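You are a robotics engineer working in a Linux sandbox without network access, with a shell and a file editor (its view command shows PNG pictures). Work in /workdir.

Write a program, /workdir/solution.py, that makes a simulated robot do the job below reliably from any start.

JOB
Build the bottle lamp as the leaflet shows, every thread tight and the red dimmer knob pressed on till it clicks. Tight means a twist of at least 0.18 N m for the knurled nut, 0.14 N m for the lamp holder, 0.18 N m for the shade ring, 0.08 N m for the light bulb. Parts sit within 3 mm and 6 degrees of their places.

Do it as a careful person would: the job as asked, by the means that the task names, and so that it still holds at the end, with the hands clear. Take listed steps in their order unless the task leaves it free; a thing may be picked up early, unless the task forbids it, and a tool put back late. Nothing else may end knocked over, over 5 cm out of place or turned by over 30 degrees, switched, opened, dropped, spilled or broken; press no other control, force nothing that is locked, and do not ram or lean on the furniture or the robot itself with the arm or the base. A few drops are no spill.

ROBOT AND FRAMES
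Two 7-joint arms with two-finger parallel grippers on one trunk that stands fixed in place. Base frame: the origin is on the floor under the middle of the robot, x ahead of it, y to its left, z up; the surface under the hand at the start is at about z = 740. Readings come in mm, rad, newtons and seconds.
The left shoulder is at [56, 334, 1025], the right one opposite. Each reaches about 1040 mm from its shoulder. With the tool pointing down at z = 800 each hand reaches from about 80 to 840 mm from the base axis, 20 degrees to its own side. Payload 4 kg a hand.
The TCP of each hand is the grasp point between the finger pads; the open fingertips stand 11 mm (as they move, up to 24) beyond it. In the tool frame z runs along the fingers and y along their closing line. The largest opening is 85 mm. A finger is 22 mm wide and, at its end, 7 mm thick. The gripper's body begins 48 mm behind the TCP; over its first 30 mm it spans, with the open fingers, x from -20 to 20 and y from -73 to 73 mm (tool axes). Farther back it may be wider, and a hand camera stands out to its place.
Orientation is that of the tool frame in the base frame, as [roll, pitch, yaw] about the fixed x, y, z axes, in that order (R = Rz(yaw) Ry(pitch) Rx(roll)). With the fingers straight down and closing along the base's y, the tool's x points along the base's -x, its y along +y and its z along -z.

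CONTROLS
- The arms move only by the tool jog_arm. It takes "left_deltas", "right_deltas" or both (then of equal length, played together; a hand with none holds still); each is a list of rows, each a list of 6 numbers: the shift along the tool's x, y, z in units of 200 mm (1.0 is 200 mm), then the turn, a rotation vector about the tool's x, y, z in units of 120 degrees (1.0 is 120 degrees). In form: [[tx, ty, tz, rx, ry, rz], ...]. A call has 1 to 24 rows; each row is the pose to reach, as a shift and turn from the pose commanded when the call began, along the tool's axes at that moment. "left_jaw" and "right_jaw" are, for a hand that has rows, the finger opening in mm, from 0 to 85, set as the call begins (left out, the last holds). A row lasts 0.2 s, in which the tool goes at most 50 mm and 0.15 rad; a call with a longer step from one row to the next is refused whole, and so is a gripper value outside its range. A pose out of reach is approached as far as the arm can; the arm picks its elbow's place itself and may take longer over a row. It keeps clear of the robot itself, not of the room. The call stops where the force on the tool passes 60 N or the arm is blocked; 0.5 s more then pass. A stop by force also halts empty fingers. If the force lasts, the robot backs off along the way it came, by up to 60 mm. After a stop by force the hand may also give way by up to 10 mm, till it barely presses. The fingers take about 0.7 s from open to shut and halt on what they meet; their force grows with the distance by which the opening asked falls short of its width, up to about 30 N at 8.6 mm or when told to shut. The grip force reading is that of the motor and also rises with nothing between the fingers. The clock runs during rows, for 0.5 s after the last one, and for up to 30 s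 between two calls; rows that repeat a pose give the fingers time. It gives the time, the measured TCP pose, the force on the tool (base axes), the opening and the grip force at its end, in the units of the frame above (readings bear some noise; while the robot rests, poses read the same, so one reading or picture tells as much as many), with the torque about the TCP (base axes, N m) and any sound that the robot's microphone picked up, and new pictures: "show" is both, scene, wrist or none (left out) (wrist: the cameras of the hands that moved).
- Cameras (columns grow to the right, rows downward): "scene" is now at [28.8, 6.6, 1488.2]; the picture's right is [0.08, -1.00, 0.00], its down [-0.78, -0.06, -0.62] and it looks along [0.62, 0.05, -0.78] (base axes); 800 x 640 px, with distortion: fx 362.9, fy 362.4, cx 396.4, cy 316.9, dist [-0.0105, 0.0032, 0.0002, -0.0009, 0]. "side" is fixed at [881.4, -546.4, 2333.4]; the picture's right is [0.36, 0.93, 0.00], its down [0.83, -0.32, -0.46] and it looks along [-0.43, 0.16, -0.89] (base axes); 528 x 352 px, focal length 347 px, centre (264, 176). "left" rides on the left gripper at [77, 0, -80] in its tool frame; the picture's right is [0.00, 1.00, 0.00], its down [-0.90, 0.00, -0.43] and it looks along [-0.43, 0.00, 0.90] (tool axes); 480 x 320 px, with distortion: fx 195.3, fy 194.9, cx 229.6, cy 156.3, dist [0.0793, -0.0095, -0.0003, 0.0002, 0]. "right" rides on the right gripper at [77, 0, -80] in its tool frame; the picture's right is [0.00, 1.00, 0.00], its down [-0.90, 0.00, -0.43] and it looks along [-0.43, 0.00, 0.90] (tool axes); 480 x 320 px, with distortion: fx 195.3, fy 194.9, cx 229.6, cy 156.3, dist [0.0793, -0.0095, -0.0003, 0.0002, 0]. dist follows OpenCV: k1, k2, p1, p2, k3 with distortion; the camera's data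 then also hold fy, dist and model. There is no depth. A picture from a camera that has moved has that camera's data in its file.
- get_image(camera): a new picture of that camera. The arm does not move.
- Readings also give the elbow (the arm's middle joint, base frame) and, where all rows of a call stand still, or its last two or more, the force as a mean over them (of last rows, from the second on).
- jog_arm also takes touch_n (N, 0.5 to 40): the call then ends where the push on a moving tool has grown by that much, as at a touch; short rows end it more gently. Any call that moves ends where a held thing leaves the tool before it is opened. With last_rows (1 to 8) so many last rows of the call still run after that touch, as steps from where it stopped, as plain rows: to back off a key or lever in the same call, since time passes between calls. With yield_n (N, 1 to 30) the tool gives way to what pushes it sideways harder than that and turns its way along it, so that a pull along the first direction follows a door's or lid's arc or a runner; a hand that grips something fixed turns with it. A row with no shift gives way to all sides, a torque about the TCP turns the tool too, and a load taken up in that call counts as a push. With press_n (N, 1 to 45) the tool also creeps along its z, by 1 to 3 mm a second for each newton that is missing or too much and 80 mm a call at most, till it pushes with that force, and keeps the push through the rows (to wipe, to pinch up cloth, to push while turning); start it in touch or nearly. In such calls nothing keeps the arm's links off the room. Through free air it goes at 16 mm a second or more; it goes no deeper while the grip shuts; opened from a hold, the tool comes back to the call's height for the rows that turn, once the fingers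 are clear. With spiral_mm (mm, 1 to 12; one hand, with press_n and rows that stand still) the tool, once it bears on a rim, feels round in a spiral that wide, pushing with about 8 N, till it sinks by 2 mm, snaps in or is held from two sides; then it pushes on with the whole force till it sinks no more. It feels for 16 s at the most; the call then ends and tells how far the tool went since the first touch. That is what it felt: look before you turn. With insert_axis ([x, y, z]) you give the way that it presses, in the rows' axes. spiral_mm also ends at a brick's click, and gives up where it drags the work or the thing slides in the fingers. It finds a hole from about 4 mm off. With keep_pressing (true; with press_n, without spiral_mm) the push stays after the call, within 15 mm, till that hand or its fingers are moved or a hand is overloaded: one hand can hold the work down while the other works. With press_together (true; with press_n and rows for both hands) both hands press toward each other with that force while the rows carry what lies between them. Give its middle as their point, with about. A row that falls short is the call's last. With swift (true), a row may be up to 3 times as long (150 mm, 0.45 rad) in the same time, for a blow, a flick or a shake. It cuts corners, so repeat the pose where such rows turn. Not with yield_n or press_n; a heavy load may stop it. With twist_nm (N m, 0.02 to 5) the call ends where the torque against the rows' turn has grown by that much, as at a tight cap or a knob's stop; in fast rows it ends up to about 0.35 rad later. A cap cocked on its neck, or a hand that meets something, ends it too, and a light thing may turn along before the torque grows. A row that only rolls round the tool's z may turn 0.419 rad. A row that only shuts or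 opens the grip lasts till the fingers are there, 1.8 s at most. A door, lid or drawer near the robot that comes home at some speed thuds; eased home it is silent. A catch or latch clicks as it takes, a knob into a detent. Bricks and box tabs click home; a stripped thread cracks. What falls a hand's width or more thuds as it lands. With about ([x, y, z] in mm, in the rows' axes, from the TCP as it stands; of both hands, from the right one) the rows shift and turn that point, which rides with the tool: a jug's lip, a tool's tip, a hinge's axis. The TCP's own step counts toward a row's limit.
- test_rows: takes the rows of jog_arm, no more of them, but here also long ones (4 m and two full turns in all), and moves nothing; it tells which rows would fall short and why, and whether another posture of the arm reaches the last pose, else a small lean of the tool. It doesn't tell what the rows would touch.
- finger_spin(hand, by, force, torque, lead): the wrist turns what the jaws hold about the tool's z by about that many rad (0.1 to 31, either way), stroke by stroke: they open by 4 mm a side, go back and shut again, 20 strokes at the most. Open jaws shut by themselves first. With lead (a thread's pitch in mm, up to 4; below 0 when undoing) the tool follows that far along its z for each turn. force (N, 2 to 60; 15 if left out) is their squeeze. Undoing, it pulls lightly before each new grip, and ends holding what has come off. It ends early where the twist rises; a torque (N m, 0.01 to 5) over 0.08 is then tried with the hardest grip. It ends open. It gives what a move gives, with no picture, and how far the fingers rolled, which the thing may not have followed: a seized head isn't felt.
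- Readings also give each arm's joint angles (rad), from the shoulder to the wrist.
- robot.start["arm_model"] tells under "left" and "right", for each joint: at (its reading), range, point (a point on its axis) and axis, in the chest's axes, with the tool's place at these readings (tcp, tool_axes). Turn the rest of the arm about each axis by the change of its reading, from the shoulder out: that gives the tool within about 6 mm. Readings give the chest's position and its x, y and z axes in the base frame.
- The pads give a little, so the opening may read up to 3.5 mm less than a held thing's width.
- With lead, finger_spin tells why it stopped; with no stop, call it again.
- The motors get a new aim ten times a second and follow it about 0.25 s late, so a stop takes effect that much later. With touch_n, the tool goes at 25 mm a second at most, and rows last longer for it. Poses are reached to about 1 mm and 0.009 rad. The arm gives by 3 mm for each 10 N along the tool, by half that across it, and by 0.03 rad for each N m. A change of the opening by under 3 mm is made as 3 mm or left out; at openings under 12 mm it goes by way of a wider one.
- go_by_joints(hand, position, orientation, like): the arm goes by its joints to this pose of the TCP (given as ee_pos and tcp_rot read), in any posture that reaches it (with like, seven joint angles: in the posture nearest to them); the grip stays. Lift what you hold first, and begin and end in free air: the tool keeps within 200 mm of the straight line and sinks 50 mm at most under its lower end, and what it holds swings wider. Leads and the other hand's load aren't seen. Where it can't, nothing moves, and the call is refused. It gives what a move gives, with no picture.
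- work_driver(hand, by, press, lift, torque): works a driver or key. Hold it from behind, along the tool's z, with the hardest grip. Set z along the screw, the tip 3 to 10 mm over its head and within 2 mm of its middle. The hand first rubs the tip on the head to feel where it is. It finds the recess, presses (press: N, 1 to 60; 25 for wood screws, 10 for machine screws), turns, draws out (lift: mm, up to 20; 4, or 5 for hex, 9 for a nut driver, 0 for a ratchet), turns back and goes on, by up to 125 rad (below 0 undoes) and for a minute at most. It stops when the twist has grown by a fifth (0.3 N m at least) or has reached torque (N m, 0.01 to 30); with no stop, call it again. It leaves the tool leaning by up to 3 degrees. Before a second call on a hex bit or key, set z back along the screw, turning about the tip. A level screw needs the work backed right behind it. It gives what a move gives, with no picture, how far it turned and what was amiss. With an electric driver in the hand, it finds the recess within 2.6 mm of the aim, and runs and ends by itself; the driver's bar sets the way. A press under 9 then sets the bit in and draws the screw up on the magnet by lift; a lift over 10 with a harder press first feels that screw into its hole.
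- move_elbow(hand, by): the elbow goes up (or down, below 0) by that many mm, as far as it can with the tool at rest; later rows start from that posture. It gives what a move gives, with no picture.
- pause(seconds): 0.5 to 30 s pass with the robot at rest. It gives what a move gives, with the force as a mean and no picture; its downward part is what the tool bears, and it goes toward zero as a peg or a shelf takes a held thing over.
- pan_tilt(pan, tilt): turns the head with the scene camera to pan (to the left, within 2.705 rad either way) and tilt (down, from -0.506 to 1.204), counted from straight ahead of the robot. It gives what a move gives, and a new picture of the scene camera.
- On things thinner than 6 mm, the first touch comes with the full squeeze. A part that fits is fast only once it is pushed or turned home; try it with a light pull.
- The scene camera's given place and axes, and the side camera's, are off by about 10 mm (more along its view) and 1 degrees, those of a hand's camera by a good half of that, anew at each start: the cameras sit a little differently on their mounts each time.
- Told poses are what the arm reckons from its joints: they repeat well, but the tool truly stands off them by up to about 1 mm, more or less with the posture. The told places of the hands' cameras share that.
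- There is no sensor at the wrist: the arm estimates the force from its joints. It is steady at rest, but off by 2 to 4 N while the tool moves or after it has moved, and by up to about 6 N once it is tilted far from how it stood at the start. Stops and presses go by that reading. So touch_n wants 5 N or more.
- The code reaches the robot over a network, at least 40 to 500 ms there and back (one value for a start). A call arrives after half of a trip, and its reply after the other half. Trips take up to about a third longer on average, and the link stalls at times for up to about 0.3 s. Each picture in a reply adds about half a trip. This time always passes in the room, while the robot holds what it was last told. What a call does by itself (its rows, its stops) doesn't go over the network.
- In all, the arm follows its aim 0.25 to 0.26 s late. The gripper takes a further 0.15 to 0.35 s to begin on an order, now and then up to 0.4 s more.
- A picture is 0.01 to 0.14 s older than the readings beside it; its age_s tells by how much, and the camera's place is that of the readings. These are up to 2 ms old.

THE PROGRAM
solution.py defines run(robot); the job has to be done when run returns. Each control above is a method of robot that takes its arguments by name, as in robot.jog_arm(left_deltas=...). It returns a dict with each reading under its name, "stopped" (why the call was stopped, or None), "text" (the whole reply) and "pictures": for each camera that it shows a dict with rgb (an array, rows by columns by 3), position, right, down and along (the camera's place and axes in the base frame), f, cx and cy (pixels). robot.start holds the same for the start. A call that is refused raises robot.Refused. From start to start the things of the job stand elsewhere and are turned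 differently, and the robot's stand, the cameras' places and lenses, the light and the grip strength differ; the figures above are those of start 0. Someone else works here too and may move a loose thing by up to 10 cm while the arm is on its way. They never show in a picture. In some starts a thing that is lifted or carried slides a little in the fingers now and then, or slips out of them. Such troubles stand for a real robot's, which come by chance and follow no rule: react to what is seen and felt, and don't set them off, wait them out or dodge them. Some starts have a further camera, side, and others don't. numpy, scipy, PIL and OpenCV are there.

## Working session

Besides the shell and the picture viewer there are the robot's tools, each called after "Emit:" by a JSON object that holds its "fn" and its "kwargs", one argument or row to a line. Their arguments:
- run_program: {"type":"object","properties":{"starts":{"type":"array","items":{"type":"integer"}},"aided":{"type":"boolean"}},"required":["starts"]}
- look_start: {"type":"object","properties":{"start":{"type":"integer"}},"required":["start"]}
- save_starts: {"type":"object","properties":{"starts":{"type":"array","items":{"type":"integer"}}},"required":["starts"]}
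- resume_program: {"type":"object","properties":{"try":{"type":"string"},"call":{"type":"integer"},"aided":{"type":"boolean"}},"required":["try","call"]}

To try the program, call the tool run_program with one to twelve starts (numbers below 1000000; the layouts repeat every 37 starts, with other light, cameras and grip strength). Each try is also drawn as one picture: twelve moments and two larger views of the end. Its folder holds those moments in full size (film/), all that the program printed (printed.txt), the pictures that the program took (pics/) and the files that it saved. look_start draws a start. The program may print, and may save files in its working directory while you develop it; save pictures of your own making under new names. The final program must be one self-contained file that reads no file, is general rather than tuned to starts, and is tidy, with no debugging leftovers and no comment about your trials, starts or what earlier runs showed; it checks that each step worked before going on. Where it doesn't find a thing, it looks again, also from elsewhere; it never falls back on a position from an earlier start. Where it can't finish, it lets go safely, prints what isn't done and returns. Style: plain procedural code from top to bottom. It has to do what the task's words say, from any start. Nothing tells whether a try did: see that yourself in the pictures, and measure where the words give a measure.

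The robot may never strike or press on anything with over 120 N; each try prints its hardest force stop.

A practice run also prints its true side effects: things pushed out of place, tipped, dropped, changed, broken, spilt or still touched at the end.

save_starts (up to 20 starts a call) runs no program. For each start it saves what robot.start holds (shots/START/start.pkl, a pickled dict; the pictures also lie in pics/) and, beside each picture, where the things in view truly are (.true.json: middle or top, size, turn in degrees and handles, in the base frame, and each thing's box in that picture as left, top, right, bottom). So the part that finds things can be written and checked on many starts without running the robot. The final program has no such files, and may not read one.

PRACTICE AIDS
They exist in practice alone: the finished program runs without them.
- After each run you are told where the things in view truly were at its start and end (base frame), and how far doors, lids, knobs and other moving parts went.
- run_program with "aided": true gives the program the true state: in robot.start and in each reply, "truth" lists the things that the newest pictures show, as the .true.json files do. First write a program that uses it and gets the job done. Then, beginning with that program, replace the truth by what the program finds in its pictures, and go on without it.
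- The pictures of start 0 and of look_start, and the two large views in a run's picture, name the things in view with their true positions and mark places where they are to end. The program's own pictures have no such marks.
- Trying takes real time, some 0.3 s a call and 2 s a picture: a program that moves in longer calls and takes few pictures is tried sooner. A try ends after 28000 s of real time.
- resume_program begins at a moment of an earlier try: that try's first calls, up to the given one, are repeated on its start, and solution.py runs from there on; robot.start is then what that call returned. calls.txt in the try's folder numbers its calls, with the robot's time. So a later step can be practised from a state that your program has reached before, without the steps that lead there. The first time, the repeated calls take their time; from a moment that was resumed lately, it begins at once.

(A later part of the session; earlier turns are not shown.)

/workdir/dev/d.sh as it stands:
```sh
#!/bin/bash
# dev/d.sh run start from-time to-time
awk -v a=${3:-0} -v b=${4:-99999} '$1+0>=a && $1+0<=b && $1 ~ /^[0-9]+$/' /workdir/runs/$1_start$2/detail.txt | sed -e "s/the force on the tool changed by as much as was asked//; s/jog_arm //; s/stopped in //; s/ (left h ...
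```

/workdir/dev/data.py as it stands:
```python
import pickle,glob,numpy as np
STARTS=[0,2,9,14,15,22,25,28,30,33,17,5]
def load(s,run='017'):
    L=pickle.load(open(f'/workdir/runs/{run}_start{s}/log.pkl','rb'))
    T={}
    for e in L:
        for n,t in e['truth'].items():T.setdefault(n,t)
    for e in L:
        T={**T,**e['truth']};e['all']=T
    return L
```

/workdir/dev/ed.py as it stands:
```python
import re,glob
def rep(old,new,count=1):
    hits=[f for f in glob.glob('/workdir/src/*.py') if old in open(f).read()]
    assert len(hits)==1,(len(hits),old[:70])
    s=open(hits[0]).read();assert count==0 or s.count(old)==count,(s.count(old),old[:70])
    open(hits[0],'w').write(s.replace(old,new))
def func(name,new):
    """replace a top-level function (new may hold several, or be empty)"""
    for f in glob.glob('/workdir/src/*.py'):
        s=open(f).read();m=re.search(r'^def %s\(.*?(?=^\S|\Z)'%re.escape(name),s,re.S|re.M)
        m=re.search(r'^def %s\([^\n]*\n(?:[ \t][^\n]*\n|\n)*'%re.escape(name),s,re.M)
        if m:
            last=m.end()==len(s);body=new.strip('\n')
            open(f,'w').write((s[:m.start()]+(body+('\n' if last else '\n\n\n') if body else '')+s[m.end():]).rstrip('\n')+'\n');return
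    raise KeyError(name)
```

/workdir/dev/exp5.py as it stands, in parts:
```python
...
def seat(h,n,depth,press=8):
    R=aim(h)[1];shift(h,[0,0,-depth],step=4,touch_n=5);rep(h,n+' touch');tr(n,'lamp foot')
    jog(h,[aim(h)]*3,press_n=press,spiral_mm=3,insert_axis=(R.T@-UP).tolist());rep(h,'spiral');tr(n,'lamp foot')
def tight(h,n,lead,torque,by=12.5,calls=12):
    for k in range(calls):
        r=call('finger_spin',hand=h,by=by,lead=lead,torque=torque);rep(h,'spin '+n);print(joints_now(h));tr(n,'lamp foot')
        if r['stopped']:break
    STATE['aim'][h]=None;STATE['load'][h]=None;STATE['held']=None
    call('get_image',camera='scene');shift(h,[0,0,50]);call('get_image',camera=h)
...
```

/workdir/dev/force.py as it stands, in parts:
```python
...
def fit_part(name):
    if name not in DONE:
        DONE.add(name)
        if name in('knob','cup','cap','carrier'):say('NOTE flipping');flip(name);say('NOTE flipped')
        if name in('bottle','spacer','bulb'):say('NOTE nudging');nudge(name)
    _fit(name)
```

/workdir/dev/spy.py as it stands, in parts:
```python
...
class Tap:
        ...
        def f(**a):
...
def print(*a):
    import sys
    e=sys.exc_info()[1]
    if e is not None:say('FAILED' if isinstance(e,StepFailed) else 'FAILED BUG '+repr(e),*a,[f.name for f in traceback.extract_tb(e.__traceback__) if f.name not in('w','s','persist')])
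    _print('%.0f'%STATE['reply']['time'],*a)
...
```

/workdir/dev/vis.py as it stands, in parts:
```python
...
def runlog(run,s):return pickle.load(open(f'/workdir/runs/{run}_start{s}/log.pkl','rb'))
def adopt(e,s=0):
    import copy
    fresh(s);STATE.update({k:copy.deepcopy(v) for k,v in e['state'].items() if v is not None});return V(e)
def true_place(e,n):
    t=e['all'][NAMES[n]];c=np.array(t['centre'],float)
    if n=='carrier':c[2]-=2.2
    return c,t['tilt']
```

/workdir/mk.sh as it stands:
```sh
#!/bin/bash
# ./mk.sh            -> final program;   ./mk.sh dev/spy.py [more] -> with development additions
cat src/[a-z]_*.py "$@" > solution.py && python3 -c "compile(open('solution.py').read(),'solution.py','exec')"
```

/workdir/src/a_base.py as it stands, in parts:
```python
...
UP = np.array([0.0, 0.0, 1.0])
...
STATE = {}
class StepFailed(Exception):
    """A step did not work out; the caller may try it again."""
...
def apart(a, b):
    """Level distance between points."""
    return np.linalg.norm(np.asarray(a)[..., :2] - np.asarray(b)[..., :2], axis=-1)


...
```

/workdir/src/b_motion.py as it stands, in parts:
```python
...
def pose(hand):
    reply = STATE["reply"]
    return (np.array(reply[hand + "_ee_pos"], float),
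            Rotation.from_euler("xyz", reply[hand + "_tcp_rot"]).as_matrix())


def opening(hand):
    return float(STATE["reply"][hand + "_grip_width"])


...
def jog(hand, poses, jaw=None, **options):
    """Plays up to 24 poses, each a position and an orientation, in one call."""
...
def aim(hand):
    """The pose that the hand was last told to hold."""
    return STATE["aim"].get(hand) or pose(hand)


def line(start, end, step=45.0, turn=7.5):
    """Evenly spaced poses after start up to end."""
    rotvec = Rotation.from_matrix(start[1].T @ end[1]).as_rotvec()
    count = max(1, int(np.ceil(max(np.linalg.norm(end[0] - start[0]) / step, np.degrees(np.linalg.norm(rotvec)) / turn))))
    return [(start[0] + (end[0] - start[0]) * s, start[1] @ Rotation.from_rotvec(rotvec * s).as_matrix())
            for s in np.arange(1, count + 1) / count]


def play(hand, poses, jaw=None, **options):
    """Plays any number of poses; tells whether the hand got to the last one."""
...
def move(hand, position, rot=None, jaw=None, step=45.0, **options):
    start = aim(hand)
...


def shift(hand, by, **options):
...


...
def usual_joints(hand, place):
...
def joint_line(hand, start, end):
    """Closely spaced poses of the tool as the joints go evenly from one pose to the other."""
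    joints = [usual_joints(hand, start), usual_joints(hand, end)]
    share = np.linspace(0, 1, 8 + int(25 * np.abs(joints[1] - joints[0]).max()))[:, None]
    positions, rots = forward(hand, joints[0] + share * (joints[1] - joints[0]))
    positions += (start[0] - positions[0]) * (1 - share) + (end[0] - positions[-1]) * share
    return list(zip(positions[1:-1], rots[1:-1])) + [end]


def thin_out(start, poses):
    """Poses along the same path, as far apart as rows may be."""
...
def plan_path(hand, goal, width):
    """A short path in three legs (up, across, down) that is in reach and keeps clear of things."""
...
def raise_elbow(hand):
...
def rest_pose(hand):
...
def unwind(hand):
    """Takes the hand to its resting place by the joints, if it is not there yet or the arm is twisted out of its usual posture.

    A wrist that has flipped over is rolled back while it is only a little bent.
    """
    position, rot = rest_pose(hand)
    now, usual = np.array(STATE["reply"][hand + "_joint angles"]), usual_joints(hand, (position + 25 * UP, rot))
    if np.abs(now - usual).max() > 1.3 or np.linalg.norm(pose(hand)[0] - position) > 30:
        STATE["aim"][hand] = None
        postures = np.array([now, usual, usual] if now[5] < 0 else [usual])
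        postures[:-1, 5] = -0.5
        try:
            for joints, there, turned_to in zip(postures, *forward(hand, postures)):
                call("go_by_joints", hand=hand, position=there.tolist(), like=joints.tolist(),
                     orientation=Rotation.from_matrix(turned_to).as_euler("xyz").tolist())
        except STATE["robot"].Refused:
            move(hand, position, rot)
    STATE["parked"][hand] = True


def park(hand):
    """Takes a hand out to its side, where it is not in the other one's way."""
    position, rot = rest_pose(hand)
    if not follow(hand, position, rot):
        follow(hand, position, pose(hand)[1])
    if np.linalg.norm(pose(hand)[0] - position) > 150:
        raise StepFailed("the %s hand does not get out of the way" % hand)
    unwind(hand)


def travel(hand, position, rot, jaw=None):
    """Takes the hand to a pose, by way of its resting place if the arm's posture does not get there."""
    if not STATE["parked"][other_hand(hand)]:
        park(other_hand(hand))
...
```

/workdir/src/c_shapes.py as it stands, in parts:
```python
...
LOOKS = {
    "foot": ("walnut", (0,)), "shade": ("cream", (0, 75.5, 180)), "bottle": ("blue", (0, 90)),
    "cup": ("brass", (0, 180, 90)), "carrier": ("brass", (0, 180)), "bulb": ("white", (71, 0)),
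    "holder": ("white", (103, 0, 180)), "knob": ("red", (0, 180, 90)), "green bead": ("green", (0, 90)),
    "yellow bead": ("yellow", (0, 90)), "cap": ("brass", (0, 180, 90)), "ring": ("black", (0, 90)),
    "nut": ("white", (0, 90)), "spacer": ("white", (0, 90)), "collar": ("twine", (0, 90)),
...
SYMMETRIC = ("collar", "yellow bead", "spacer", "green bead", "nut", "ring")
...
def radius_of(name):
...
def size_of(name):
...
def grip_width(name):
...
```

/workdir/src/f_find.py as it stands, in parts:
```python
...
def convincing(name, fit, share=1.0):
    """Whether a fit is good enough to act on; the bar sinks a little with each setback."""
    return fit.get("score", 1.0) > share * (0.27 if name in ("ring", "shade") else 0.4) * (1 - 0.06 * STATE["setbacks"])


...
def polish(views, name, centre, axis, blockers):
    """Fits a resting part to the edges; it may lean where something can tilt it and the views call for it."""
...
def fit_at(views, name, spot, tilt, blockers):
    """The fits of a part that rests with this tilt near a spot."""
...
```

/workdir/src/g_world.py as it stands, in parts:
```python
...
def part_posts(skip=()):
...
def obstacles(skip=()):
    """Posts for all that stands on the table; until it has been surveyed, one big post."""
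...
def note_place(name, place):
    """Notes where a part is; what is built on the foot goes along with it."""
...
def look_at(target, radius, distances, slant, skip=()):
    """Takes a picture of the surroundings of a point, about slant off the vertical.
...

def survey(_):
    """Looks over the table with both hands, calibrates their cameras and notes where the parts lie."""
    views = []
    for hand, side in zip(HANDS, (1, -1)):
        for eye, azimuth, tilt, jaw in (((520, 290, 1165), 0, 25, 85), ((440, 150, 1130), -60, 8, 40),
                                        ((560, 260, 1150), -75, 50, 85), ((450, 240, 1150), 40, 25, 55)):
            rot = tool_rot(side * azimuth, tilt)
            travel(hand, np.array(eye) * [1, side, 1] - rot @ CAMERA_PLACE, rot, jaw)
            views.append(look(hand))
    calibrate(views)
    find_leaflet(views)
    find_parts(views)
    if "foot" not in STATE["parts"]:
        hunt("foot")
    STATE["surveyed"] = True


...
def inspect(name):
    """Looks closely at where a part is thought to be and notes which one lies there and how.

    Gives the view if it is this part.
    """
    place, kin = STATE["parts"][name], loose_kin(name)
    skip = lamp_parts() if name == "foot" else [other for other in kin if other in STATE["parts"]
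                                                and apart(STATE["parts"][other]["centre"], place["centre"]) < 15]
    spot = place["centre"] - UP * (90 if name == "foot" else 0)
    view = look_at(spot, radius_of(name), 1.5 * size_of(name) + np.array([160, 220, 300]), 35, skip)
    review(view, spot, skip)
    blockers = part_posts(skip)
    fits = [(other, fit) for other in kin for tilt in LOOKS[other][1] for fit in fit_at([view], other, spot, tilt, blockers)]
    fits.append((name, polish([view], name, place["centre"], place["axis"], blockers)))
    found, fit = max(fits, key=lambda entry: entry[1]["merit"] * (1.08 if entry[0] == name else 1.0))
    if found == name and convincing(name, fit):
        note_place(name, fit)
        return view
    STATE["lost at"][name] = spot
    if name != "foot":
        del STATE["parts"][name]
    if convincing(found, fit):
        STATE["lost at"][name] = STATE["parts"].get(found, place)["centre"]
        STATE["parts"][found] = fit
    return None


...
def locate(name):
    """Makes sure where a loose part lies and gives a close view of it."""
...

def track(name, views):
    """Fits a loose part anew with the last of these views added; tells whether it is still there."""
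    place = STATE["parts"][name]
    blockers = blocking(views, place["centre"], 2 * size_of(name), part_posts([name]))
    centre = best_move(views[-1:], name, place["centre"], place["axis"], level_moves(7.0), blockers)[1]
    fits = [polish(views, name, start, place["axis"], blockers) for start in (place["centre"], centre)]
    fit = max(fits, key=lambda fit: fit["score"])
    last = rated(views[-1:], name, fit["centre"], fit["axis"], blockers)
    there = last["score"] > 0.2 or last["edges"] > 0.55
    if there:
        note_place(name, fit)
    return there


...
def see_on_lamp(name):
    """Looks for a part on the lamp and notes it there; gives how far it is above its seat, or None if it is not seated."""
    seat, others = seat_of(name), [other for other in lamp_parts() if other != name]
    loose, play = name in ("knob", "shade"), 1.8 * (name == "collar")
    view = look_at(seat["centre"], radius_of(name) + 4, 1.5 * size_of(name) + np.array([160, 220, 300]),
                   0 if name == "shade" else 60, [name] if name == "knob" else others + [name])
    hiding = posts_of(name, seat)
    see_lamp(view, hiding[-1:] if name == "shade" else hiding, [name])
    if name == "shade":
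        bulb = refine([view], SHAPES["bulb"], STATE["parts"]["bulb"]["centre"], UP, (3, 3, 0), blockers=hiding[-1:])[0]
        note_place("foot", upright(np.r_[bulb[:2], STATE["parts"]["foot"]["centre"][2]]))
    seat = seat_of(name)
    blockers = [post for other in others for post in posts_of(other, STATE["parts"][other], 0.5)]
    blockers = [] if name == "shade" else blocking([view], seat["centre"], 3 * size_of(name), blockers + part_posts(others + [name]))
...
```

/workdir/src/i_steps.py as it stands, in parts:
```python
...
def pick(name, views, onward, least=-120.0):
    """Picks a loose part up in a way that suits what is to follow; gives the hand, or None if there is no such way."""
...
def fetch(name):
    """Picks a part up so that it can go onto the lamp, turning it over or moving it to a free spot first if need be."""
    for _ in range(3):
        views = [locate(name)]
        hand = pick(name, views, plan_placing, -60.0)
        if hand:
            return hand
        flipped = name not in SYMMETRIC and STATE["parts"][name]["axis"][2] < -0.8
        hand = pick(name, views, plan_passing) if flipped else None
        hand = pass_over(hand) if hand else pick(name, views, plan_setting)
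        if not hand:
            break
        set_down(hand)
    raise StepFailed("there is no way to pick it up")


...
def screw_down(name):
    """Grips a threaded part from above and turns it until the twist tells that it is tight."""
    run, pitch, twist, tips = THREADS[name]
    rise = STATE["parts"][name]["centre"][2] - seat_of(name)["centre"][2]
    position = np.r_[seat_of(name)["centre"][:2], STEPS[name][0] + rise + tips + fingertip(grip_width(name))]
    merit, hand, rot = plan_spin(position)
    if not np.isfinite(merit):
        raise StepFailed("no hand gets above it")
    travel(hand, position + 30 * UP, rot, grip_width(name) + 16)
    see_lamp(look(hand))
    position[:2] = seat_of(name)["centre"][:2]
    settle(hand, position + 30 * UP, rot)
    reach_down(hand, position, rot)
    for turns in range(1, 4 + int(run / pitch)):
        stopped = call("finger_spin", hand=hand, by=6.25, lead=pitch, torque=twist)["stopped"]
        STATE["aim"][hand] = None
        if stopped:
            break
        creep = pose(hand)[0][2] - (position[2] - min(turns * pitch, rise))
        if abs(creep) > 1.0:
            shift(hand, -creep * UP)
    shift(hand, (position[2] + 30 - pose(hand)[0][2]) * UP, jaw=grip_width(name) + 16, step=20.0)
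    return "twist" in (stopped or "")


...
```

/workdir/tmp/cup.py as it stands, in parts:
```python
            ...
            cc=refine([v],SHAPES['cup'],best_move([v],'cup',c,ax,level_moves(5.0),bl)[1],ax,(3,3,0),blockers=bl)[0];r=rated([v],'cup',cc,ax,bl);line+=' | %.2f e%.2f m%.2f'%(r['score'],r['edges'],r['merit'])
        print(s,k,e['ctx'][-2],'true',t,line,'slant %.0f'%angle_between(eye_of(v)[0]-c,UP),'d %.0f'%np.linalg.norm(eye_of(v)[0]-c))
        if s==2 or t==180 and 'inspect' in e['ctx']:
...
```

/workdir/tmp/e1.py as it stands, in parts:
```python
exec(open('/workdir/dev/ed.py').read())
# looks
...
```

View /workdir/tmp/o.png

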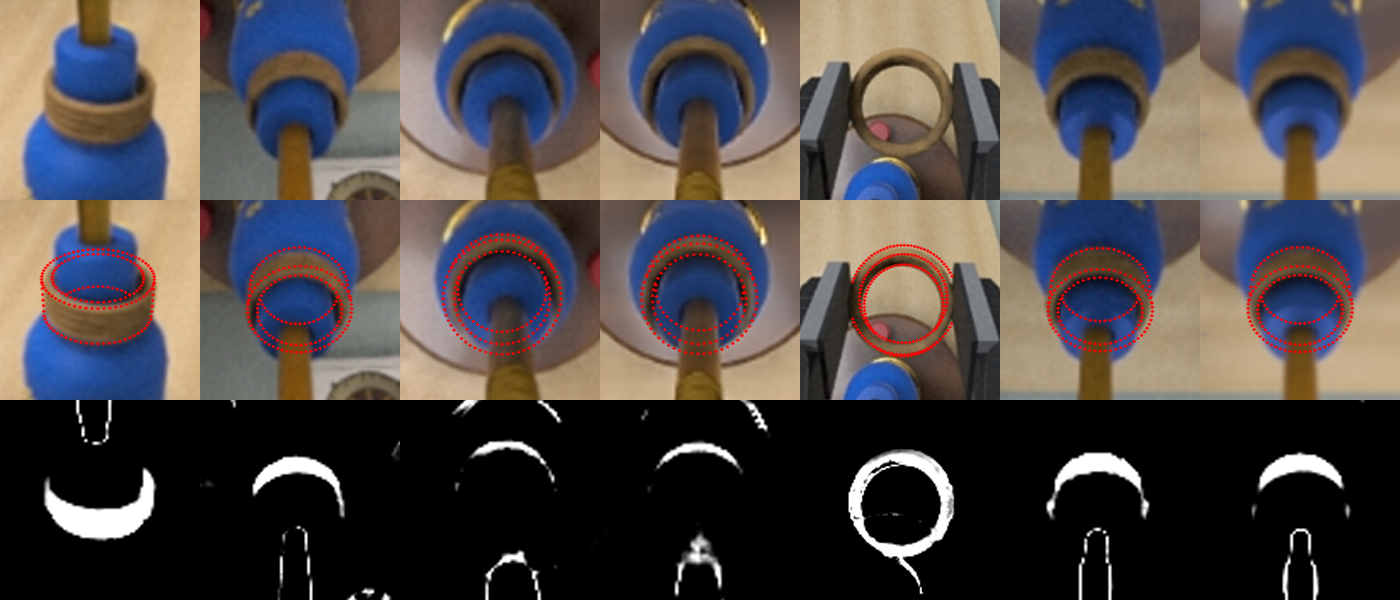

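```bash
cd /workdir && sed -i "s/e\['ctx'\]\[-2\]/e['ctx'][-2:][0]/" tmp/cup.py && export OMP_NUM_THREADS=1 OPENBLAS_NUM_THREADS=1; python3 tmp/cup.py; cat > tmp/cup2.py <<'EOF'
exec(open('/workdir/dev/vis.py').read())
L=runlog('030',2);e=L[25];v=adopt(e,2);p=STATE['parts']['cup'];print(p,STATE['fallen'],true_place(e,'cup'))
bl=part_posts(['cup'])
for t in LOOKS['cup'][1]:print(t,[(f['centre'],f['axis'],round(f['score'],2),round(f['merit'],2)) for f in fit_at([v],'cup',p['centre'],t,bl)])
print(polish([v],'cup',p['centre'],p['axis'],bl))
EOF
python3 tmp/cup2.py
```

```text
2 22 inspect true 0  | 0.75 e0.74 m0.99 | 0.51 e0.52 m0.43 slant 36 d 213
2 23 pick true 0  | 0.73 e0.70 m0.96 | 0.48 e0.44 m0.40 slant 32 d 152
2 25 inspect true 180  | 0.46 e0.58 m0.60 | 0.49 e0.65 m0.55 slant 33 d 193
2 26 pick true 180  | 0.47 e0.52 m0.62 | 0.66 e0.78 m0.69 slant 7 d 163
2 28 see_on_lamp true 180  | 0.49 e0.56 m0.65 | 0.63 e0.77 m0.72 slant 34 d 271
13 22 inspect true 0  | 0.78 e0.77 m1.02 | 0.54 e0.55 m0.46 slant 36 d 209
13 23 pick true 0  | 0.77 e0.73 m1.00 | 0.53 e0.51 m0.45 slant 32 d 149
13 25 inspect true 180  | 0.48 e0.49 m0.63 | 0.73 e0.79 m0.83 slant 34 d 210
13 26 pick true 180  | 0.46 e0.44 m0.61 | 0.70 e0.67 m0.78 slant 30 d 149
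13 28 inspect true 0  | 0.77 e0.77 m1.01 | 0.51 e0.52 m0.58 slant 35 d 211
13 29 pick true 0  | 0.73 e0.81 m0.95 | 0.55 e0.53 m0.62 slant 64 d 130
13 31 see_on_lamp true 0  | 0.68 e0.81 m0.89 | 0.66 e0.77 m0.75 slant 36 d 270
34 24 inspect true 0  | 0.68 e0.66 m0.90 | 0.46 e0.42 m0.39 slant 36 d 210
34 25 pick true 0  | 0.85 e0.83 m1.11 | 0.53 e0.54 m0.45 slant 32 d 149
34 27 inspect true 180  | 0.52 e0.55 m0.68 | 0.71 e0.74 m0.80 slant 36 d 196
34 28 pick true 180  | 0.47 e0.47 m0.62 | 0.76 e0.73 m0.85 slant 33 d 140
34 30 inspect true 0  | 0.71 e0.70 m0.94 | 0.51 e0.52 m0.57 slant 35 d 212
34 31 pick true 0  | 0.82 e0.83 m1.07 | 0.78 e0.78 m0.81 slant 6 d 148
34 33 see_on_lamp true 0  | 0.73 e0.85 m0.95 | 0.53 e0.60 m0.60 slant 34 d 197
35 26 inspect true 0  | 0.77 e0.76 m1.01 | 0.54 e0.54 m0.46 slant 36 d 211
35 27 pick true 0  | 0.80 e0.77 m1.05 | 0.51 e0.48 m0.43 slant 33 d 153
35 29 inspect true 180  | 0.55 e0.61 m0.72 | 0.72 e0.76 m0.81 slant 36 d 206
35 30 pick true 180  | 0.50 e0.51 m0.66 | 0.80 e0.80 m0.89 slant 32 d 146
35 32 inspect true 0  | 0.80 e0.80 m1.05 | 0.50 e0.48 m0.57 slant 35 d 209
35 33 pick true 0  | 0.86 e0.84 m1.12 | 0.72 e0.68 m0.79 slant 15 d 153
35 35 see_on_lamp true 0  | 0.70 e0.83 m0.92 | 0.61 e0.71 m0.69 slant 34 d 204
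{'centre': array([393.74,  58.47, 757.17]), 'axis': array([-0.,  0., -1.]), 'spoke': array([ 0.98,  0.18, -0.  ])} {'knob', 'cup'} (array([394.,  59., 755.]), 180)
0 [(array([394.33,  58.09, 755.35]), array([0., 0., 1.]), np.float64(0.45), np.float64(0.59))]
180 [(array([394.02,  58.48, 755.35]), array([ 0.,  0., -1.]), np.float64(0.45), np.float64(0.51))]
90 [(array([403.41,  49.66, 778.7 ]), array([-0.2 ,  0.98,  0.  ]), np.float64(0.2), np.float64(0.22)), (array([403.73,  57.1 , 778.7 ]), array([0.18, 0.98, 0.  ]), np.float64(0.19), np.float64(0.22))]
{'centre': array([394.02,  58.48, 755.35]), 'axis': array([-0.,  0., -1.]), 'spoke': array([1., 0., 0.]), 'edges': np.float64(0.593311751930459), 'score': np.float64(0.4527107583341188), 'merit': np.float64(0.5087246561657527)}
```

```bash
cd /workdir && python3 - <<'EOF'
exec(open('/workdir/dev/ed.py').read())
rep('''    joints = [usual_joints(hand, start), usual_joints(hand, end)]
''','''    joints = [usual_joints(hand, start), usual_joints(hand, end)]
    joints[0][6] += 2 * np.pi * round((STATE["reply"][hand + "_joint angles"][6] - joints[0][6]) / (2.6 * np.pi))
''')
func('follow','''
def off_pose(hand, position, rot):
    """How far (mm) the hand is from a pose, a degree counting as 1.7 mm."""
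    here, facing = pose(hand)
    return max(np.linalg.norm(here - position), 100 * Rotation.from_matrix(facing.T @ rot).magnitude())


def follow(hand, position, rot, jaw=None):
    """Takes the hand along a clear path toward a pose, raising the elbow as it sinks; tells whether it got there."""
    path = plan_path(hand, (position, rot), max(opening(hand), jaw or 0))
    if path is None:
        raise StepFailed("no clear way for the %s hand" % hand)
    rows = thin_out(path[0], path)
    cuts = np.linspace(0, len(rows) - 4, 2 + len(rows) // 18).astype(int) if len(rows) > 8 else [0]
    for first, last in zip(cuts, [*cuts[1:], len(rows)]):
        raise_elbow(hand)
        jog(hand, line(aim(hand), rows[first], 48.0, 8.2) + rows[first + 1:last], jaw)
        if STATE["reply"]["stopped"]:
            raise StepFailed("the %s hand was stopped on its way" % hand)
        if off_pose(hand, *rows[last - 1]) > 25:
            return False
    return off_pose(hand, position, rot) < 6
''')
rep('''    now, usual = np.array(STATE["reply"][hand + "_joint angles"]), usual_joints(hand, (position + 25 * UP, rot))
''','''    rise = max(pose(hand)[0][2] - position[2], 25.0)
    now, usual = np.array(STATE["reply"][hand + "_joint angles"]), usual_joints(hand, (position + rise * UP, rot))
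''')
func('park','''
def park(hand):
    """Takes a hand out to its side, where it is not in the other one's way; an arm that is stuck goes by the joints, high up."""
    position, rot = rest_pose(hand)
    if not follow(hand, position, rot):
        follow(hand, position, pose(hand)[1])
    if apart(pose(hand)[0], position) > 150:
        safe = max(post[4] for post in obstacles()) + 120
        follow(hand, np.r_[pose(hand)[0][:2], safe + 30], pose(hand)[1])
        if pose(hand)[0][2] < safe:
            raise StepFailed("the %s hand does not get out of the way" % hand)
    unwind(hand)
''')
rep('''    shift(hand, (position[2] + 30 - pose(hand)[0][2]) * UP, jaw=grip_width(name) + 16, step=20.0)
''','''    shift(hand, (position[2] + 30 - pose(hand)[0][2]) * UP, jaw=grip_width(name) + 16, step=20.0)
    play(hand, thin_out(aim(hand), joint_line(hand, aim(hand), (position + 30 * UP, rot))))
''')
rep('''    """Grips a threaded part from above and turns it until the twist tells that it is tight."""''','''    """Grips a threaded part from above, turns it until the twist tells that it is tight, and rolls the wrist back."""''')
rep('''    return fit.get("score", 1.0) > share * (0.27 if name in ("ring", "shade") else 0.4) * (1 - 0.06 * STATE["setbacks"])''',
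'''    faint = name in ("ring", "shade") or name == "foot" and "bottle" in STATE["built"]
    return fit.get("score", 1.0) > share * (0.27 if faint else 0.4) * (1 - 0.06 * STATE["setbacks"])''')
rep('''def track(name, views):''','''def see_which_way_up(name, view):
    """Takes a second look at a part that has fallen on one of its ends, and goes by both; gives the new view."""
    place, blockers = STATE["parts"][name], part_posts([name])
    views = [view, look_at(place["centre"], radius_of(name), 1.5 * size_of(name) + np.array([160, 220, 300]), 35, [name])]
    fit = max((polish(views, name, place["centre"], sign * place["axis"], blockers) for sign in (1, -1)), key=lambda fit: fit["score"])
    if convincing(name, fit):
        note_place(name, fit)
    return views[1]


def track(name, views):''')
rep('''        views = [locate(name)]
        hand = pick(name, views, plan_placing, -60.0)
''','''        views = [locate(name)]
        if name in STATE["fallen"] and name not in SYMMETRIC and abs(STATE["parts"][name]["axis"][2]) > 0.9:
            views.append(see_which_way_up(name, views[0]))
        hand = pick(name, views, plan_placing, -60.0)
''')
EOF
grep -n "1.5 \* size_of" src/*.py | cut -c1-60; sed -n '/^def unwind/,/^def park/p' src/b_motion.py
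```

```text
src/g_world.py:139:    view = look_at(spot, radius_of(name),
src/g_world.py:185:    views = [view, look_at(place["centre"
src/g_world.py:273:    view = look_at(seat["centre"], radius
def unwind(hand):
    """Takes the hand to its resting place by the joints, if it is not there yet or the arm is twisted out of its usual posture.

    A wrist that has flipped over is rolled back while it is only a little bent.
    """
    position, rot = rest_pose(hand)
    rise = max(pose(hand)[0][2] - position[2], 25.0)
    now, usual = np.array(STATE["reply"][hand + "_joint angles"]), usual_joints(hand, (position + rise * UP, rot))
    if np.abs(now - usual).max() > 1.3 or np.linalg.norm(pose(hand)[0] - position) > 30:
        STATE["aim"][hand] = None
        postures = np.array([now, usual, usual] if now[5] < 0 else [usual])
        postures[:-1, 5] = -0.5
        try:
            for joints, there, turned_to in zip(postures, *forward(hand, postures)):
                call("go_by_joints", hand=hand, position=there.tolist(), like=joints.tolist(),
                     orientation=Rotation.from_matrix(turned_to).as_euler("xyz").tolist())
        except STATE["robot"].Refused:
            move(hand, position, rot)
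    STATE["parked"][hand] = True


def park(hand):
```

```bash
cd /workdir && python3 - <<'EOF'
exec(open('/workdir/dev/ed.py').read())
rep('''    joints[0][6] += 2 * np.pi * round((STATE["reply"][hand + "_joint angles"][6] - joints[0][6]) / (2.6 * np.pi))
''','''    wound = STATE["reply"][hand + "_joint angles"][6] - joints[0][6]
    joints[0][6] += 2 * np.pi * np.sign(wound) * (abs(wound) > 4)
''')
rep('''    """Closely spaced poses of the tool as the joints go evenly from one pose to the other."""''',
'''    """Closely spaced poses of the tool as the joints go evenly from one pose to the other, the wrist starting as it is wound now."""''')
rep('''    rise = max(pose(hand)[0][2] - position[2], 25.0)
    now, usual = np.array(STATE["reply"][hand + "_joint angles"]), usual_joints(hand, (position + rise * UP, rot))
''','''    above = np.r_[position[:2], max(position[2] + 25, pose(hand)[0][2])]
    now, usual = np.array(STATE["reply"][hand + "_joint angles"]), usual_joints(hand, (above, rot))
''')
rep('''            move(hand, position, rot)
    STATE["parked"][hand] = True
''','''            move(hand, above, rot)
    if apart(pose(hand)[0], position) > 150:
        raise StepFailed("the %s hand does not get out of the way" % hand)
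    STATE["parked"][hand] = True
''')
rep('''        if pose(hand)[0][2] < safe:
            raise StepFailed("the %s hand does not get out of the way" % hand)''','''        if pose(hand)[0][2] < safe:
            raise StepFailed("the %s arm is stuck" % hand)''')
rep('''def survey(_):''','''def look_closely(name, spot, slant, skip):
    """Takes a picture of a spot from a distance that suits the part's size."""
    return look_at(spot, radius_of(name), 1.5 * size_of(name) + np.array([160, 220, 300]), slant, skip)


def survey(_):''')
rep('''look_at(spot, radius_of(name), 1.5 * size_of(name) + np.array([160, 220, 300]), 35, skip)''','''look_closely(name, spot, 35, skip)''')
rep('''look_at(place["centre"], radius_of(name), 1.5 * size_of(name) + np.array([160, 220, 300]), 35, [name])''','''look_closely(name, place["centre"], 35, [name])''')
rep('''look_at(seat["centre"], radius_of(name) + 4, 1.5 * size_of(name) + np.array([160, 220, 300]),
                   0 if name == "shade" else 60, [name] if name == "knob" else others + [name])''','''look_closely(name, seat["centre"], 0 if name == "shade" else 60, [name] if name == "knob" else others + [name])''')
EOF
sed -i "s/if name in('knob','cup','cap','carrier')/if name in('cup',)/; s/if name in('bottle','spacer','bulb')/if name in('bottle','spacer','carrier','shade')/" dev/force.py
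./mk.sh dev/spy.py dev/force.py && python3 dev/smoke.py | tail -3; dev/d.sh 030 2 1560 1605 | cut -c1-160;  dev/d.sh 030 35 214 250 | cut -c1-160
```

```text
0 robot time 0, cpu 29
smoke ok
 1560 lower_part False underside 790.0 
 1563 FAILED bottle: it does not go down to its seat ['fit_part', 'fit_part', 'put_on']
 1568 touch row 9 [394.9, 129.6, 866.4] F [-0.2, 1.3, -1.1] w 25.2
 1573 set_down left 
 1575 look #63 l [416. 169. 958.] [ 40. -10. 0.] 
 1575 inspect bottle score 0.35 err [-35.7 -0.1 -0.2] tilt 90(90) !! 
 1575 plan_grasp plan_placing right merit -8.9 phi 70 tool [-179. -20. 0.] jaw 42 
 1586 look #64 r [338. 129. 837.] [-179. -20. 0.] 
 1586 track True bottle score 0.36 err [-38. 0. -0.2] tilt 90(90) !! 
 1595 grip False w 42.5 
 1596 FAILED bottle: the fingers did not shut on it ['fit_part', 'fit_part', 'put_on', 'fetch', 'pick']
 1596 STEP hands
 216 look #16 l [407. 143. 838.] [ 20. -10. 0.] 
 216 inspect knob score 0.89 err [1. 1. 0.] tilt 0(0) 
 216 plan_grasp plan_placing right merit -9.8 phi 40 tool [120. 40. 0.] jaw 37 
 230 look #17 r [396. 132. 804.] [120. 40. 0.] 
 230 track False knob score 0.89 err [-53. 29. 0.] tilt 0(0) !! 
 230 FAILED knob: it is no longer where it was ['fit_part', 'fit_part', 'put_on', 'fetch', 'pick']
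 235 look #18 r [380. 133. 838.] [-160. -10. -0.] 
 235 inspect knob none 
 240 look #19 r [410. 41. 921.] [100. 45. 0.] 
 245 look #20 r [432. 110. 838.] [180. -10. -0.] 
 245 inspect knob score 0.91 err [ 0.5 -0.1 0. ] tilt 0(0) 
 245 hunt knob 
 245 plan_grasp plan_placing left merit -10.4 phi 30 tool [20. 30. 0.] jaw 37 
```

Emit:
{"fn": "run_program", "kwargs": {
  "starts": [2,13,35,36,0,5],
  "aided": true
}}

```text
start 2: the program ran to its end; ended at 1523 s after 597 calls; force stops 0; side effects: none; picture: runs/031_start2/film.png
truly, at the start (base frame, mm): lamp foot middle [563.0, 53.0, 863.0], turned 12.0 degrees; brass foot cup middle [475.0, 257.0, 755.0], turned -96.0 degrees; drilled bottle middle [572.0, 232.0, 809.0], turned -90.0 degrees; twine collar middle [450.0, 381.0, 756.0], turned 145.0 degrees; brass neck cap middle [367.0, 390.0, 755.0], turned 71.0 degrees; yellow wooden bead middle [533.0, 324.0, 760.0], turned 51.0 degrees; white spacer middle [354.0, 338.0, 754.0], turned -15.0 degrees; green wooden bead middle [502.0, 460.0, 758.0], turned 80.0 degrees; shade carrier middle [398.0, -259.0, 755.0], turned 144.0 degrees; lamp shade middle [620.0, -312.0, 805.0], turned -16.0 degrees; knurled nut middle [380.0, 445.0, 754.0], turned 128.0 degrees; lamp holder middle [530.0, -134.0, 768.0], turned -117.0 degrees; shade ring middle [298.0, 11.0, 754.0], turned -159.0 degrees; light bulb middle [390.0, -70.0, 765.0], turned -114.0 degrees; dimmer knob middle [611.0, -61.0, 757.0], turned -18.0 degrees; lamp project board middle [472.0, 72.0, 752.0], turned -90.0 degrees
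truly, at the end (base frame, mm): lamp foot middle [398.0, 57.0, 863.0], turned 17.0 degrees; brass foot cup middle [399.0, 57.0, 783.0], turned -117.0 degrees; drilled bottle middle [398.0, 57.0, 842.0], turned -93.0 degrees; twine collar middle [399.0, 57.0, 881.0], turned 95.0 degrees; brass neck cap middle [398.0, 57.0, 900.0], turned 141.0 degrees; yellow wooden bead middle [398.0, 57.0, 918.0], turned -149.0 degrees; green wooden bead middle [399.0, 58.0, 948.0], turned -132.0 degrees; shade carrier middle [399.0, 57.0, 999.0], turned 1.0 degrees; lamp shade middle [398.0, 58.0, 1053.0], turned 92.0 degrees; lamp holder middle [398.0, 57.0, 996.0], turned -112.0 degrees; shade ring middle [398.0, 57.0, 1007.0], turned 11.0 degrees; light bulb middle [398.0, 57.0, 1037.0], turned 102.0 degrees; dimmer knob middle [414.0, 8.0, 785.0], turned -32.0 degrees; checked tea towel middle [661.0, -511.0, 761.0], its own corners [[789.0, -499.0, 742.0], [668.0, -439.0, 742.0], [607.0, -571.0, 741.0], [648.0, -572.0, 742.0]], 17% lying open; painted t-shirt middle [640.0, 657.0, 772.0], its own corners (two of the hem, then the upper outer ends) [[561.0, 652.0, 741.0], [633.0, 661.0, 741.0], [689.0, 558.0, 741.0], [585.0, 733.0, 741.0]], the middle of its top edge [724.0, 634.0, 745.0], 21% lying open
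1523 The lamp is built.
1523 robot time 1523, cpu 74

start 13: the program ran to its end; ended at 1693 s after 590 calls; force stops 0; side effects: none; picture: runs/031_start13/film.png
truly, at the start (base frame, mm): lamp foot middle [537.0, 49.0, 863.0], turned 84.0 degrees; brass foot cup middle [410.0, 365.0, 755.0], turned 8.0 degrees; drilled bottle middle [623.0, 233.0, 809.0], turned 151.0 degrees; twine collar middle [517.0, 211.0, 756.0], turned -177.0 degrees; brass neck cap middle [407.0, 238.0, 755.0], turned -25.0 degrees; yellow wooden bead middle [592.0, 344.0, 760.0], turned -35.0 degrees; white spacer middle [585.0, 399.0, 754.0], turned -8.0 degrees; green wooden bead middle [359.0, 292.0, 758.0], turned 25.0 degrees; shade carrier middle [438.0, -353.0, 755.0], turned 113.0 degrees; lamp shade middle [658.0, -324.0, 807.0], turned 50.0 degrees; knurled nut middle [543.0, 382.0, 754.0], turned 6.0 degrees; lamp holder middle [369.0, -61.0, 768.0], turned -84.0 degrees; shade ring middle [552.0, -178.0, 755.0], turned -90.0 degrees; light bulb middle [481.0, -195.0, 765.0], turned -69.0 degrees; dimmer knob middle [434.0, -63.0, 757.0], turned 94.0 degrees; lamp project board middle [522.0, 22.0, 752.0], turned -90.0 degrees
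truly, at the end (base frame, mm): lamp foot middle [425.0, -21.0, 863.0], turned 86.0 degrees; brass foot cup middle [425.0, -22.0, 783.0], turned -124.0 degrees; drilled bottle middle [424.0, -21.0, 842.0], turned 162.0 degrees; twine collar middle [424.0, -21.0, 881.0], turned -167.0 degrees; brass neck cap middle [424.0, -21.0, 900.0], turned -30.0 degrees; shade carrier middle [425.0, -21.0, 999.0], turned -6.0 degrees; lamp shade middle [426.0, -22.0, 1053.0], turned -8.0 degrees; lamp holder middle [425.0, -21.0, 996.0], turned -62.0 degrees; light bulb middle [425.0, -21.0, 1037.0], turned 147.0 degrees; painted t-shirt middle [690.0, 607.0, 772.0], its own corners (two of the hem, then the upper outer ends) [[611.0, 602.0, 741.0], [683.0, 611.0, 741.0], [739.0, 508.0, 741.0], [635.0, 683.0, 741.0]], the middle of its top edge [774.0, 584.0, 745.0], 21% lying open
1693 The lamp is built.
1693 robot time 1693, cpu 81

start 35: the program ran to its end; ended at 1632 s after 609 calls; force stops 0; side effects: none; picture: runs/031_start35/film.png
truly, at the start (base frame, mm): lamp foot middle [542.0, 72.0, 863.0], turned -90.0 degrees; brass foot cup middle [594.0, 346.0, 755.0], turned -21.0 degrees; drilled bottle middle [488.0, 433.0, 809.0], turned 6.0 degrees; twine collar middle [497.0, 358.0, 756.0], turned -112.0 degrees; brass neck cap middle [614.0, 433.0, 755.0], turned -138.0 degrees; yellow wooden bead middle [530.0, 493.0, 760.0], turned -167.0 degrees; white spacer middle [381.0, 244.0, 754.0], turned 61.0 degrees; green wooden bead middle [394.0, 336.0, 758.0], turned 23.0 degrees; shade carrier middle [396.0, -324.0, 755.0], turned -88.0 degrees; lamp shade middle [658.0, -275.0, 807.0], turned 139.0 degrees; knurled nut middle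 [362.0, 383.0, 754.0], turned 30.0 degrees; lamp holder middle [397.0, -132.0, 768.0], turned -37.0 degrees; shade ring middle [384.0, -41.0, 755.0], turned -58.0 degrees; light bulb middle [536.0, -97.0, 765.0], turned 111.0 degrees; dimmer knob middle [433.0, 134.0, 757.0], turned -50.0 degrees; lamp project board middle [522.0, 72.0, 752.0], turned -90.0 degrees
truly, at the end (base frame, mm): lamp foot middle [425.0, 61.0, 863.0], turned -85.0 degrees; brass foot cup middle [425.0, 61.0, 783.0], turned -54.0 degrees; drilled bottle middle [424.0, 61.0, 842.0], turned 172.0 degrees; twine collar middle [424.0, 61.0, 881.0], turned 53.0 degrees; brass neck cap middle [424.0, 61.0, 900.0], turned -147.0 degrees; shade carrier middle [424.0, 62.0, 999.0], turned 178.0 degrees; lamp shade middle [425.0, 62.0, 1053.0], turned -92.0 degrees; lamp holder middle [425.0, 61.0, 996.0], turned -81.0 degrees; light bulb middle [425.0, 61.0, 1037.0], turned -85.0 degrees; dimmer knob middle [373.0, 57.0, 785.0], turned 119.0 degrees
1632 The lamp is built.
1632 robot time 1632, cpu 74

start 36: the program ran to its end; ended at 1505 s after 591 calls; force stops 0; side effects: none; picture: runs/031_start36/film.png
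truly, at the start (base frame, mm): lamp foot middle [539.0, 157.0, 863.0], turned 63.0 degrees; brass foot cup middle [467.0, 416.0, 755.0], turned 70.0 degrees; drilled bottle middle [608.0, 299.0, 809.0], turned 10.0 degrees; twine collar middle [595.0, 543.0, 756.0], turned -33.0 degrees; brass neck cap middle [558.0, 372.0, 755.0], turned -159.0 degrees; yellow wooden bead middle [665.0, 473.0, 760.0], turned 96.0 degrees; white spacer middle [660.0, 536.0, 754.0], turned -90.0 degrees; green wooden bead middle [597.0, 448.0, 758.0], turned 122.0 degrees; shade carrier middle [560.0, -269.0, 755.0], turned 104.0 degrees; lamp shade middle [761.0, -210.0, 807.0], turned 133.0 degrees; knurled nut middle [490.0, 508.0, 754.0], turned -6.0 degrees; lamp holder middle [581.0, -148.0, 768.0], turned -118.0 degrees; shade ring middle [516.0, -83.0, 755.0], turned -7.0 degrees; light bulb middle [793.0, 18.0, 765.0], turned -46.0 degrees; dimmer knob middle [654.0, -61.0, 757.0], turned 103.0 degrees; lamp project board middle [628.0, 125.0, 752.0], turned -89.0 degrees
truly, at the end (base frame, mm): lamp foot middle [523.0, 117.0, 863.0], turned 57.0 degrees; brass foot cup middle [524.0, 118.0, 783.0], turned -29.0 degrees; drilled bottle middle [523.0, 117.0, 842.0], turned -47.0 degrees; twine collar middle [524.0, 116.0, 881.0], turned -120.0 degrees; brass neck cap middle [523.0, 117.0, 900.0], turned -5.0 degrees; yellow wooden bead middle [523.0, 117.0, 918.0], turned 67.0 degrees; shade carrier middle [524.0, 117.0, 999.0], turned 54.0 degrees; lamp shade middle [524.0, 116.0, 1053.0], turned -127.0 degrees; lamp holder middle [523.0, 117.0, 996.0], turned 59.0 degrees; light bulb middle [523.0, 117.0, 1037.0], turned 90.0 degrees; dimmer knob middle [567.0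, 89.0, 785.0], turned 41.0 degrees
317 bottle: the lamp has been moved
1024 carrier: the lamp is not where it was
1428 shade: the lamp is not where it was
1462 shade: it is no longer where it was
1505 The lamp is built.
1505 robot time 1505, cpu 99

start 0: the program ran to its end; ended at 1618 s after 658 calls; force stops 0; side effects: none; picture: runs/031_start0/film.png
truly, at the start (base frame, mm): lamp foot middle [562.0, 79.0, 863.0], turned 94.0 degrees; brass foot cup middle [603.0, 310.0, 755.0], turned 179.0 degrees; drilled bottle middle [500.0, 221.0, 809.0], turned 153.0 degrees; twine collar middle [599.0, 402.0, 756.0], turned 159.0 degrees; brass neck cap middle [717.0, 232.0, 755.0], turned 148.0 degrees; yellow wooden bead middle [479.0, 404.0, 760.0], turned 124.0 degrees; white spacer middle [529.0, 446.0, 754.0], turned -73.0 degrees; green wooden bead middle [644.0, 242.0, 758.0], turned -87.0 degrees; shade carrier middle [528.0, -322.0, 755.0], turned -102.0 degrees; lamp shade middle [716.0, -273.0, 807.0], turned 76.0 degrees; knurled nut middle [478.0, 337.0, 754.0], turned -162.0 degrees; lamp holder middle [480.0, -54.0, 768.0], turned -66.0 degrees; shade ring middle [458.0, -183.0, 755.0], turned 73.0 degrees; light bulb middle [588.0, -66.0, 783.0], turned -90.0 degrees; dimmer knob middle [739.0, 95.0, 757.0], turned -136.0 degrees; lamp project board middle [619.0, 84.0, 752.0], turned -90.0 degrees
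truly, at the end (base frame, mm): lamp foot middle [520.0, 40.0, 863.0], turned 89.0 degrees; brass foot cup middle [519.0, 40.0, 783.0], turned 117.0 degrees; drilled bottle middle [519.0, 40.0, 842.0], turned -44.0 degrees; twine collar middle [519.0, 40.0, 881.0], turned -103.0 degrees; brass neck cap middle [519.0, 40.0, 900.0], turned 117.0 degrees; yellow wooden bead middle [520.0, 40.0, 918.0], turned 92.0 degrees; shade carrier middle [519.0, 40.0, 999.0], turned 87.0 degrees; lamp shade middle [520.0, 40.0, 1053.0], turned 88.0 degrees; lamp holder middle [520.0, 40.0, 996.0], turned -78.0 degrees; shade ring middle [520.0, 40.0, 1007.0], turned 24.0 degrees; light bulb middle [520.0, 40.0, 1037.0], turned -161.0 degrees
1330 bulb: it does not sit right on the lamp
1580 shade: it is no longer where it was
1618 The lamp is built.
1618 robot time 1618, cpu 88

start 5: the program ran to its end; ended at 1767 s after 645 calls; force stops 0; side effects: none; picture: runs/031_start5/film.png
truly, at the start (base frame, mm): lamp foot middle [640.0, -55.0, 863.0], turned -115.0 degrees; brass foot cup middle [415.0, 287.0, 755.0], turned -80.0 degrees; drilled bottle middle [553.0, 179.0, 809.0], turned -32.0 degrees; twine collar middle [619.0, 379.0, 756.0], turned -68.0 degrees; brass neck cap middle [456.0, 121.0, 755.0], turned 143.0 degrees; yellow wooden bead middle [402.0, 211.0, 760.0], turned -9.0 degrees; white spacer middle [561.0, 314.0, 754.0], turned 158.0 degrees; green wooden bead middle [657.0, 122.0, 758.0], turned -44.0 degrees; shade carrier middle [433.0, -399.0, 755.0], turned -5.0 degrees; lamp shade middle [710.0, -388.0, 807.0], turned 16.0 degrees; knurled nut middle [662.0, 298.0, 754.0], turned -31.0 degrees; lamp holder middle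 [440.0, -217.0, 768.0], turned 104.0 degrees; shade ring middle [645.0, -248.0, 755.0], turned 11.0 degrees; light bulb middle [484.0, -94.0, 765.0], turned 108.0 degrees; dimmer knob middle [485.0, -169.0, 757.0], turned -63.0 degrees; lamp project board middle [564.0, -37.0, 752.0], turned -91.0 degrees
truly, at the end (base frame, mm): lamp foot middle [466.0, 22.0, 863.0], turned -113.0 degrees; brass foot cup middle [466.0, 22.0, 783.0], turned -159.0 degrees; drilled bottle middle [466.0, 23.0, 842.0], turned 138.0 degrees; twine collar middle [466.0, 23.0, 881.0], turned 78.0 degrees; brass neck cap middle [466.0, 23.0, 900.0], turned 179.0 degrees; yellow wooden bead middle [466.0, 22.0, 918.0], turned -4.0 degrees; white spacer middle [466.0, 23.0, 934.0], turned 148.0 degrees; green wooden bead middle [466.0, 22.0, 948.0], turned -27.0 degrees; shade carrier middle [466.0, 23.0, 999.0], turned -116.0 degrees; lamp shade middle [466.0, 23.0, 1053.0], turned 153.0 degrees; knurled nut middle [466.0, 22.0, 962.0], turned -71.0 degrees; lamp holder middle [466.0, 22.0, 996.0], turned -111.0 degrees; light bulb middle [466.0, 22.0, 1037.0], turned -111.0 degrees; dimmer knob middle [418.0, 43.0, 785.0], turned 143.0 degrees
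1767 The lamp is built.
1767 robot time 1767, cpu 91
```

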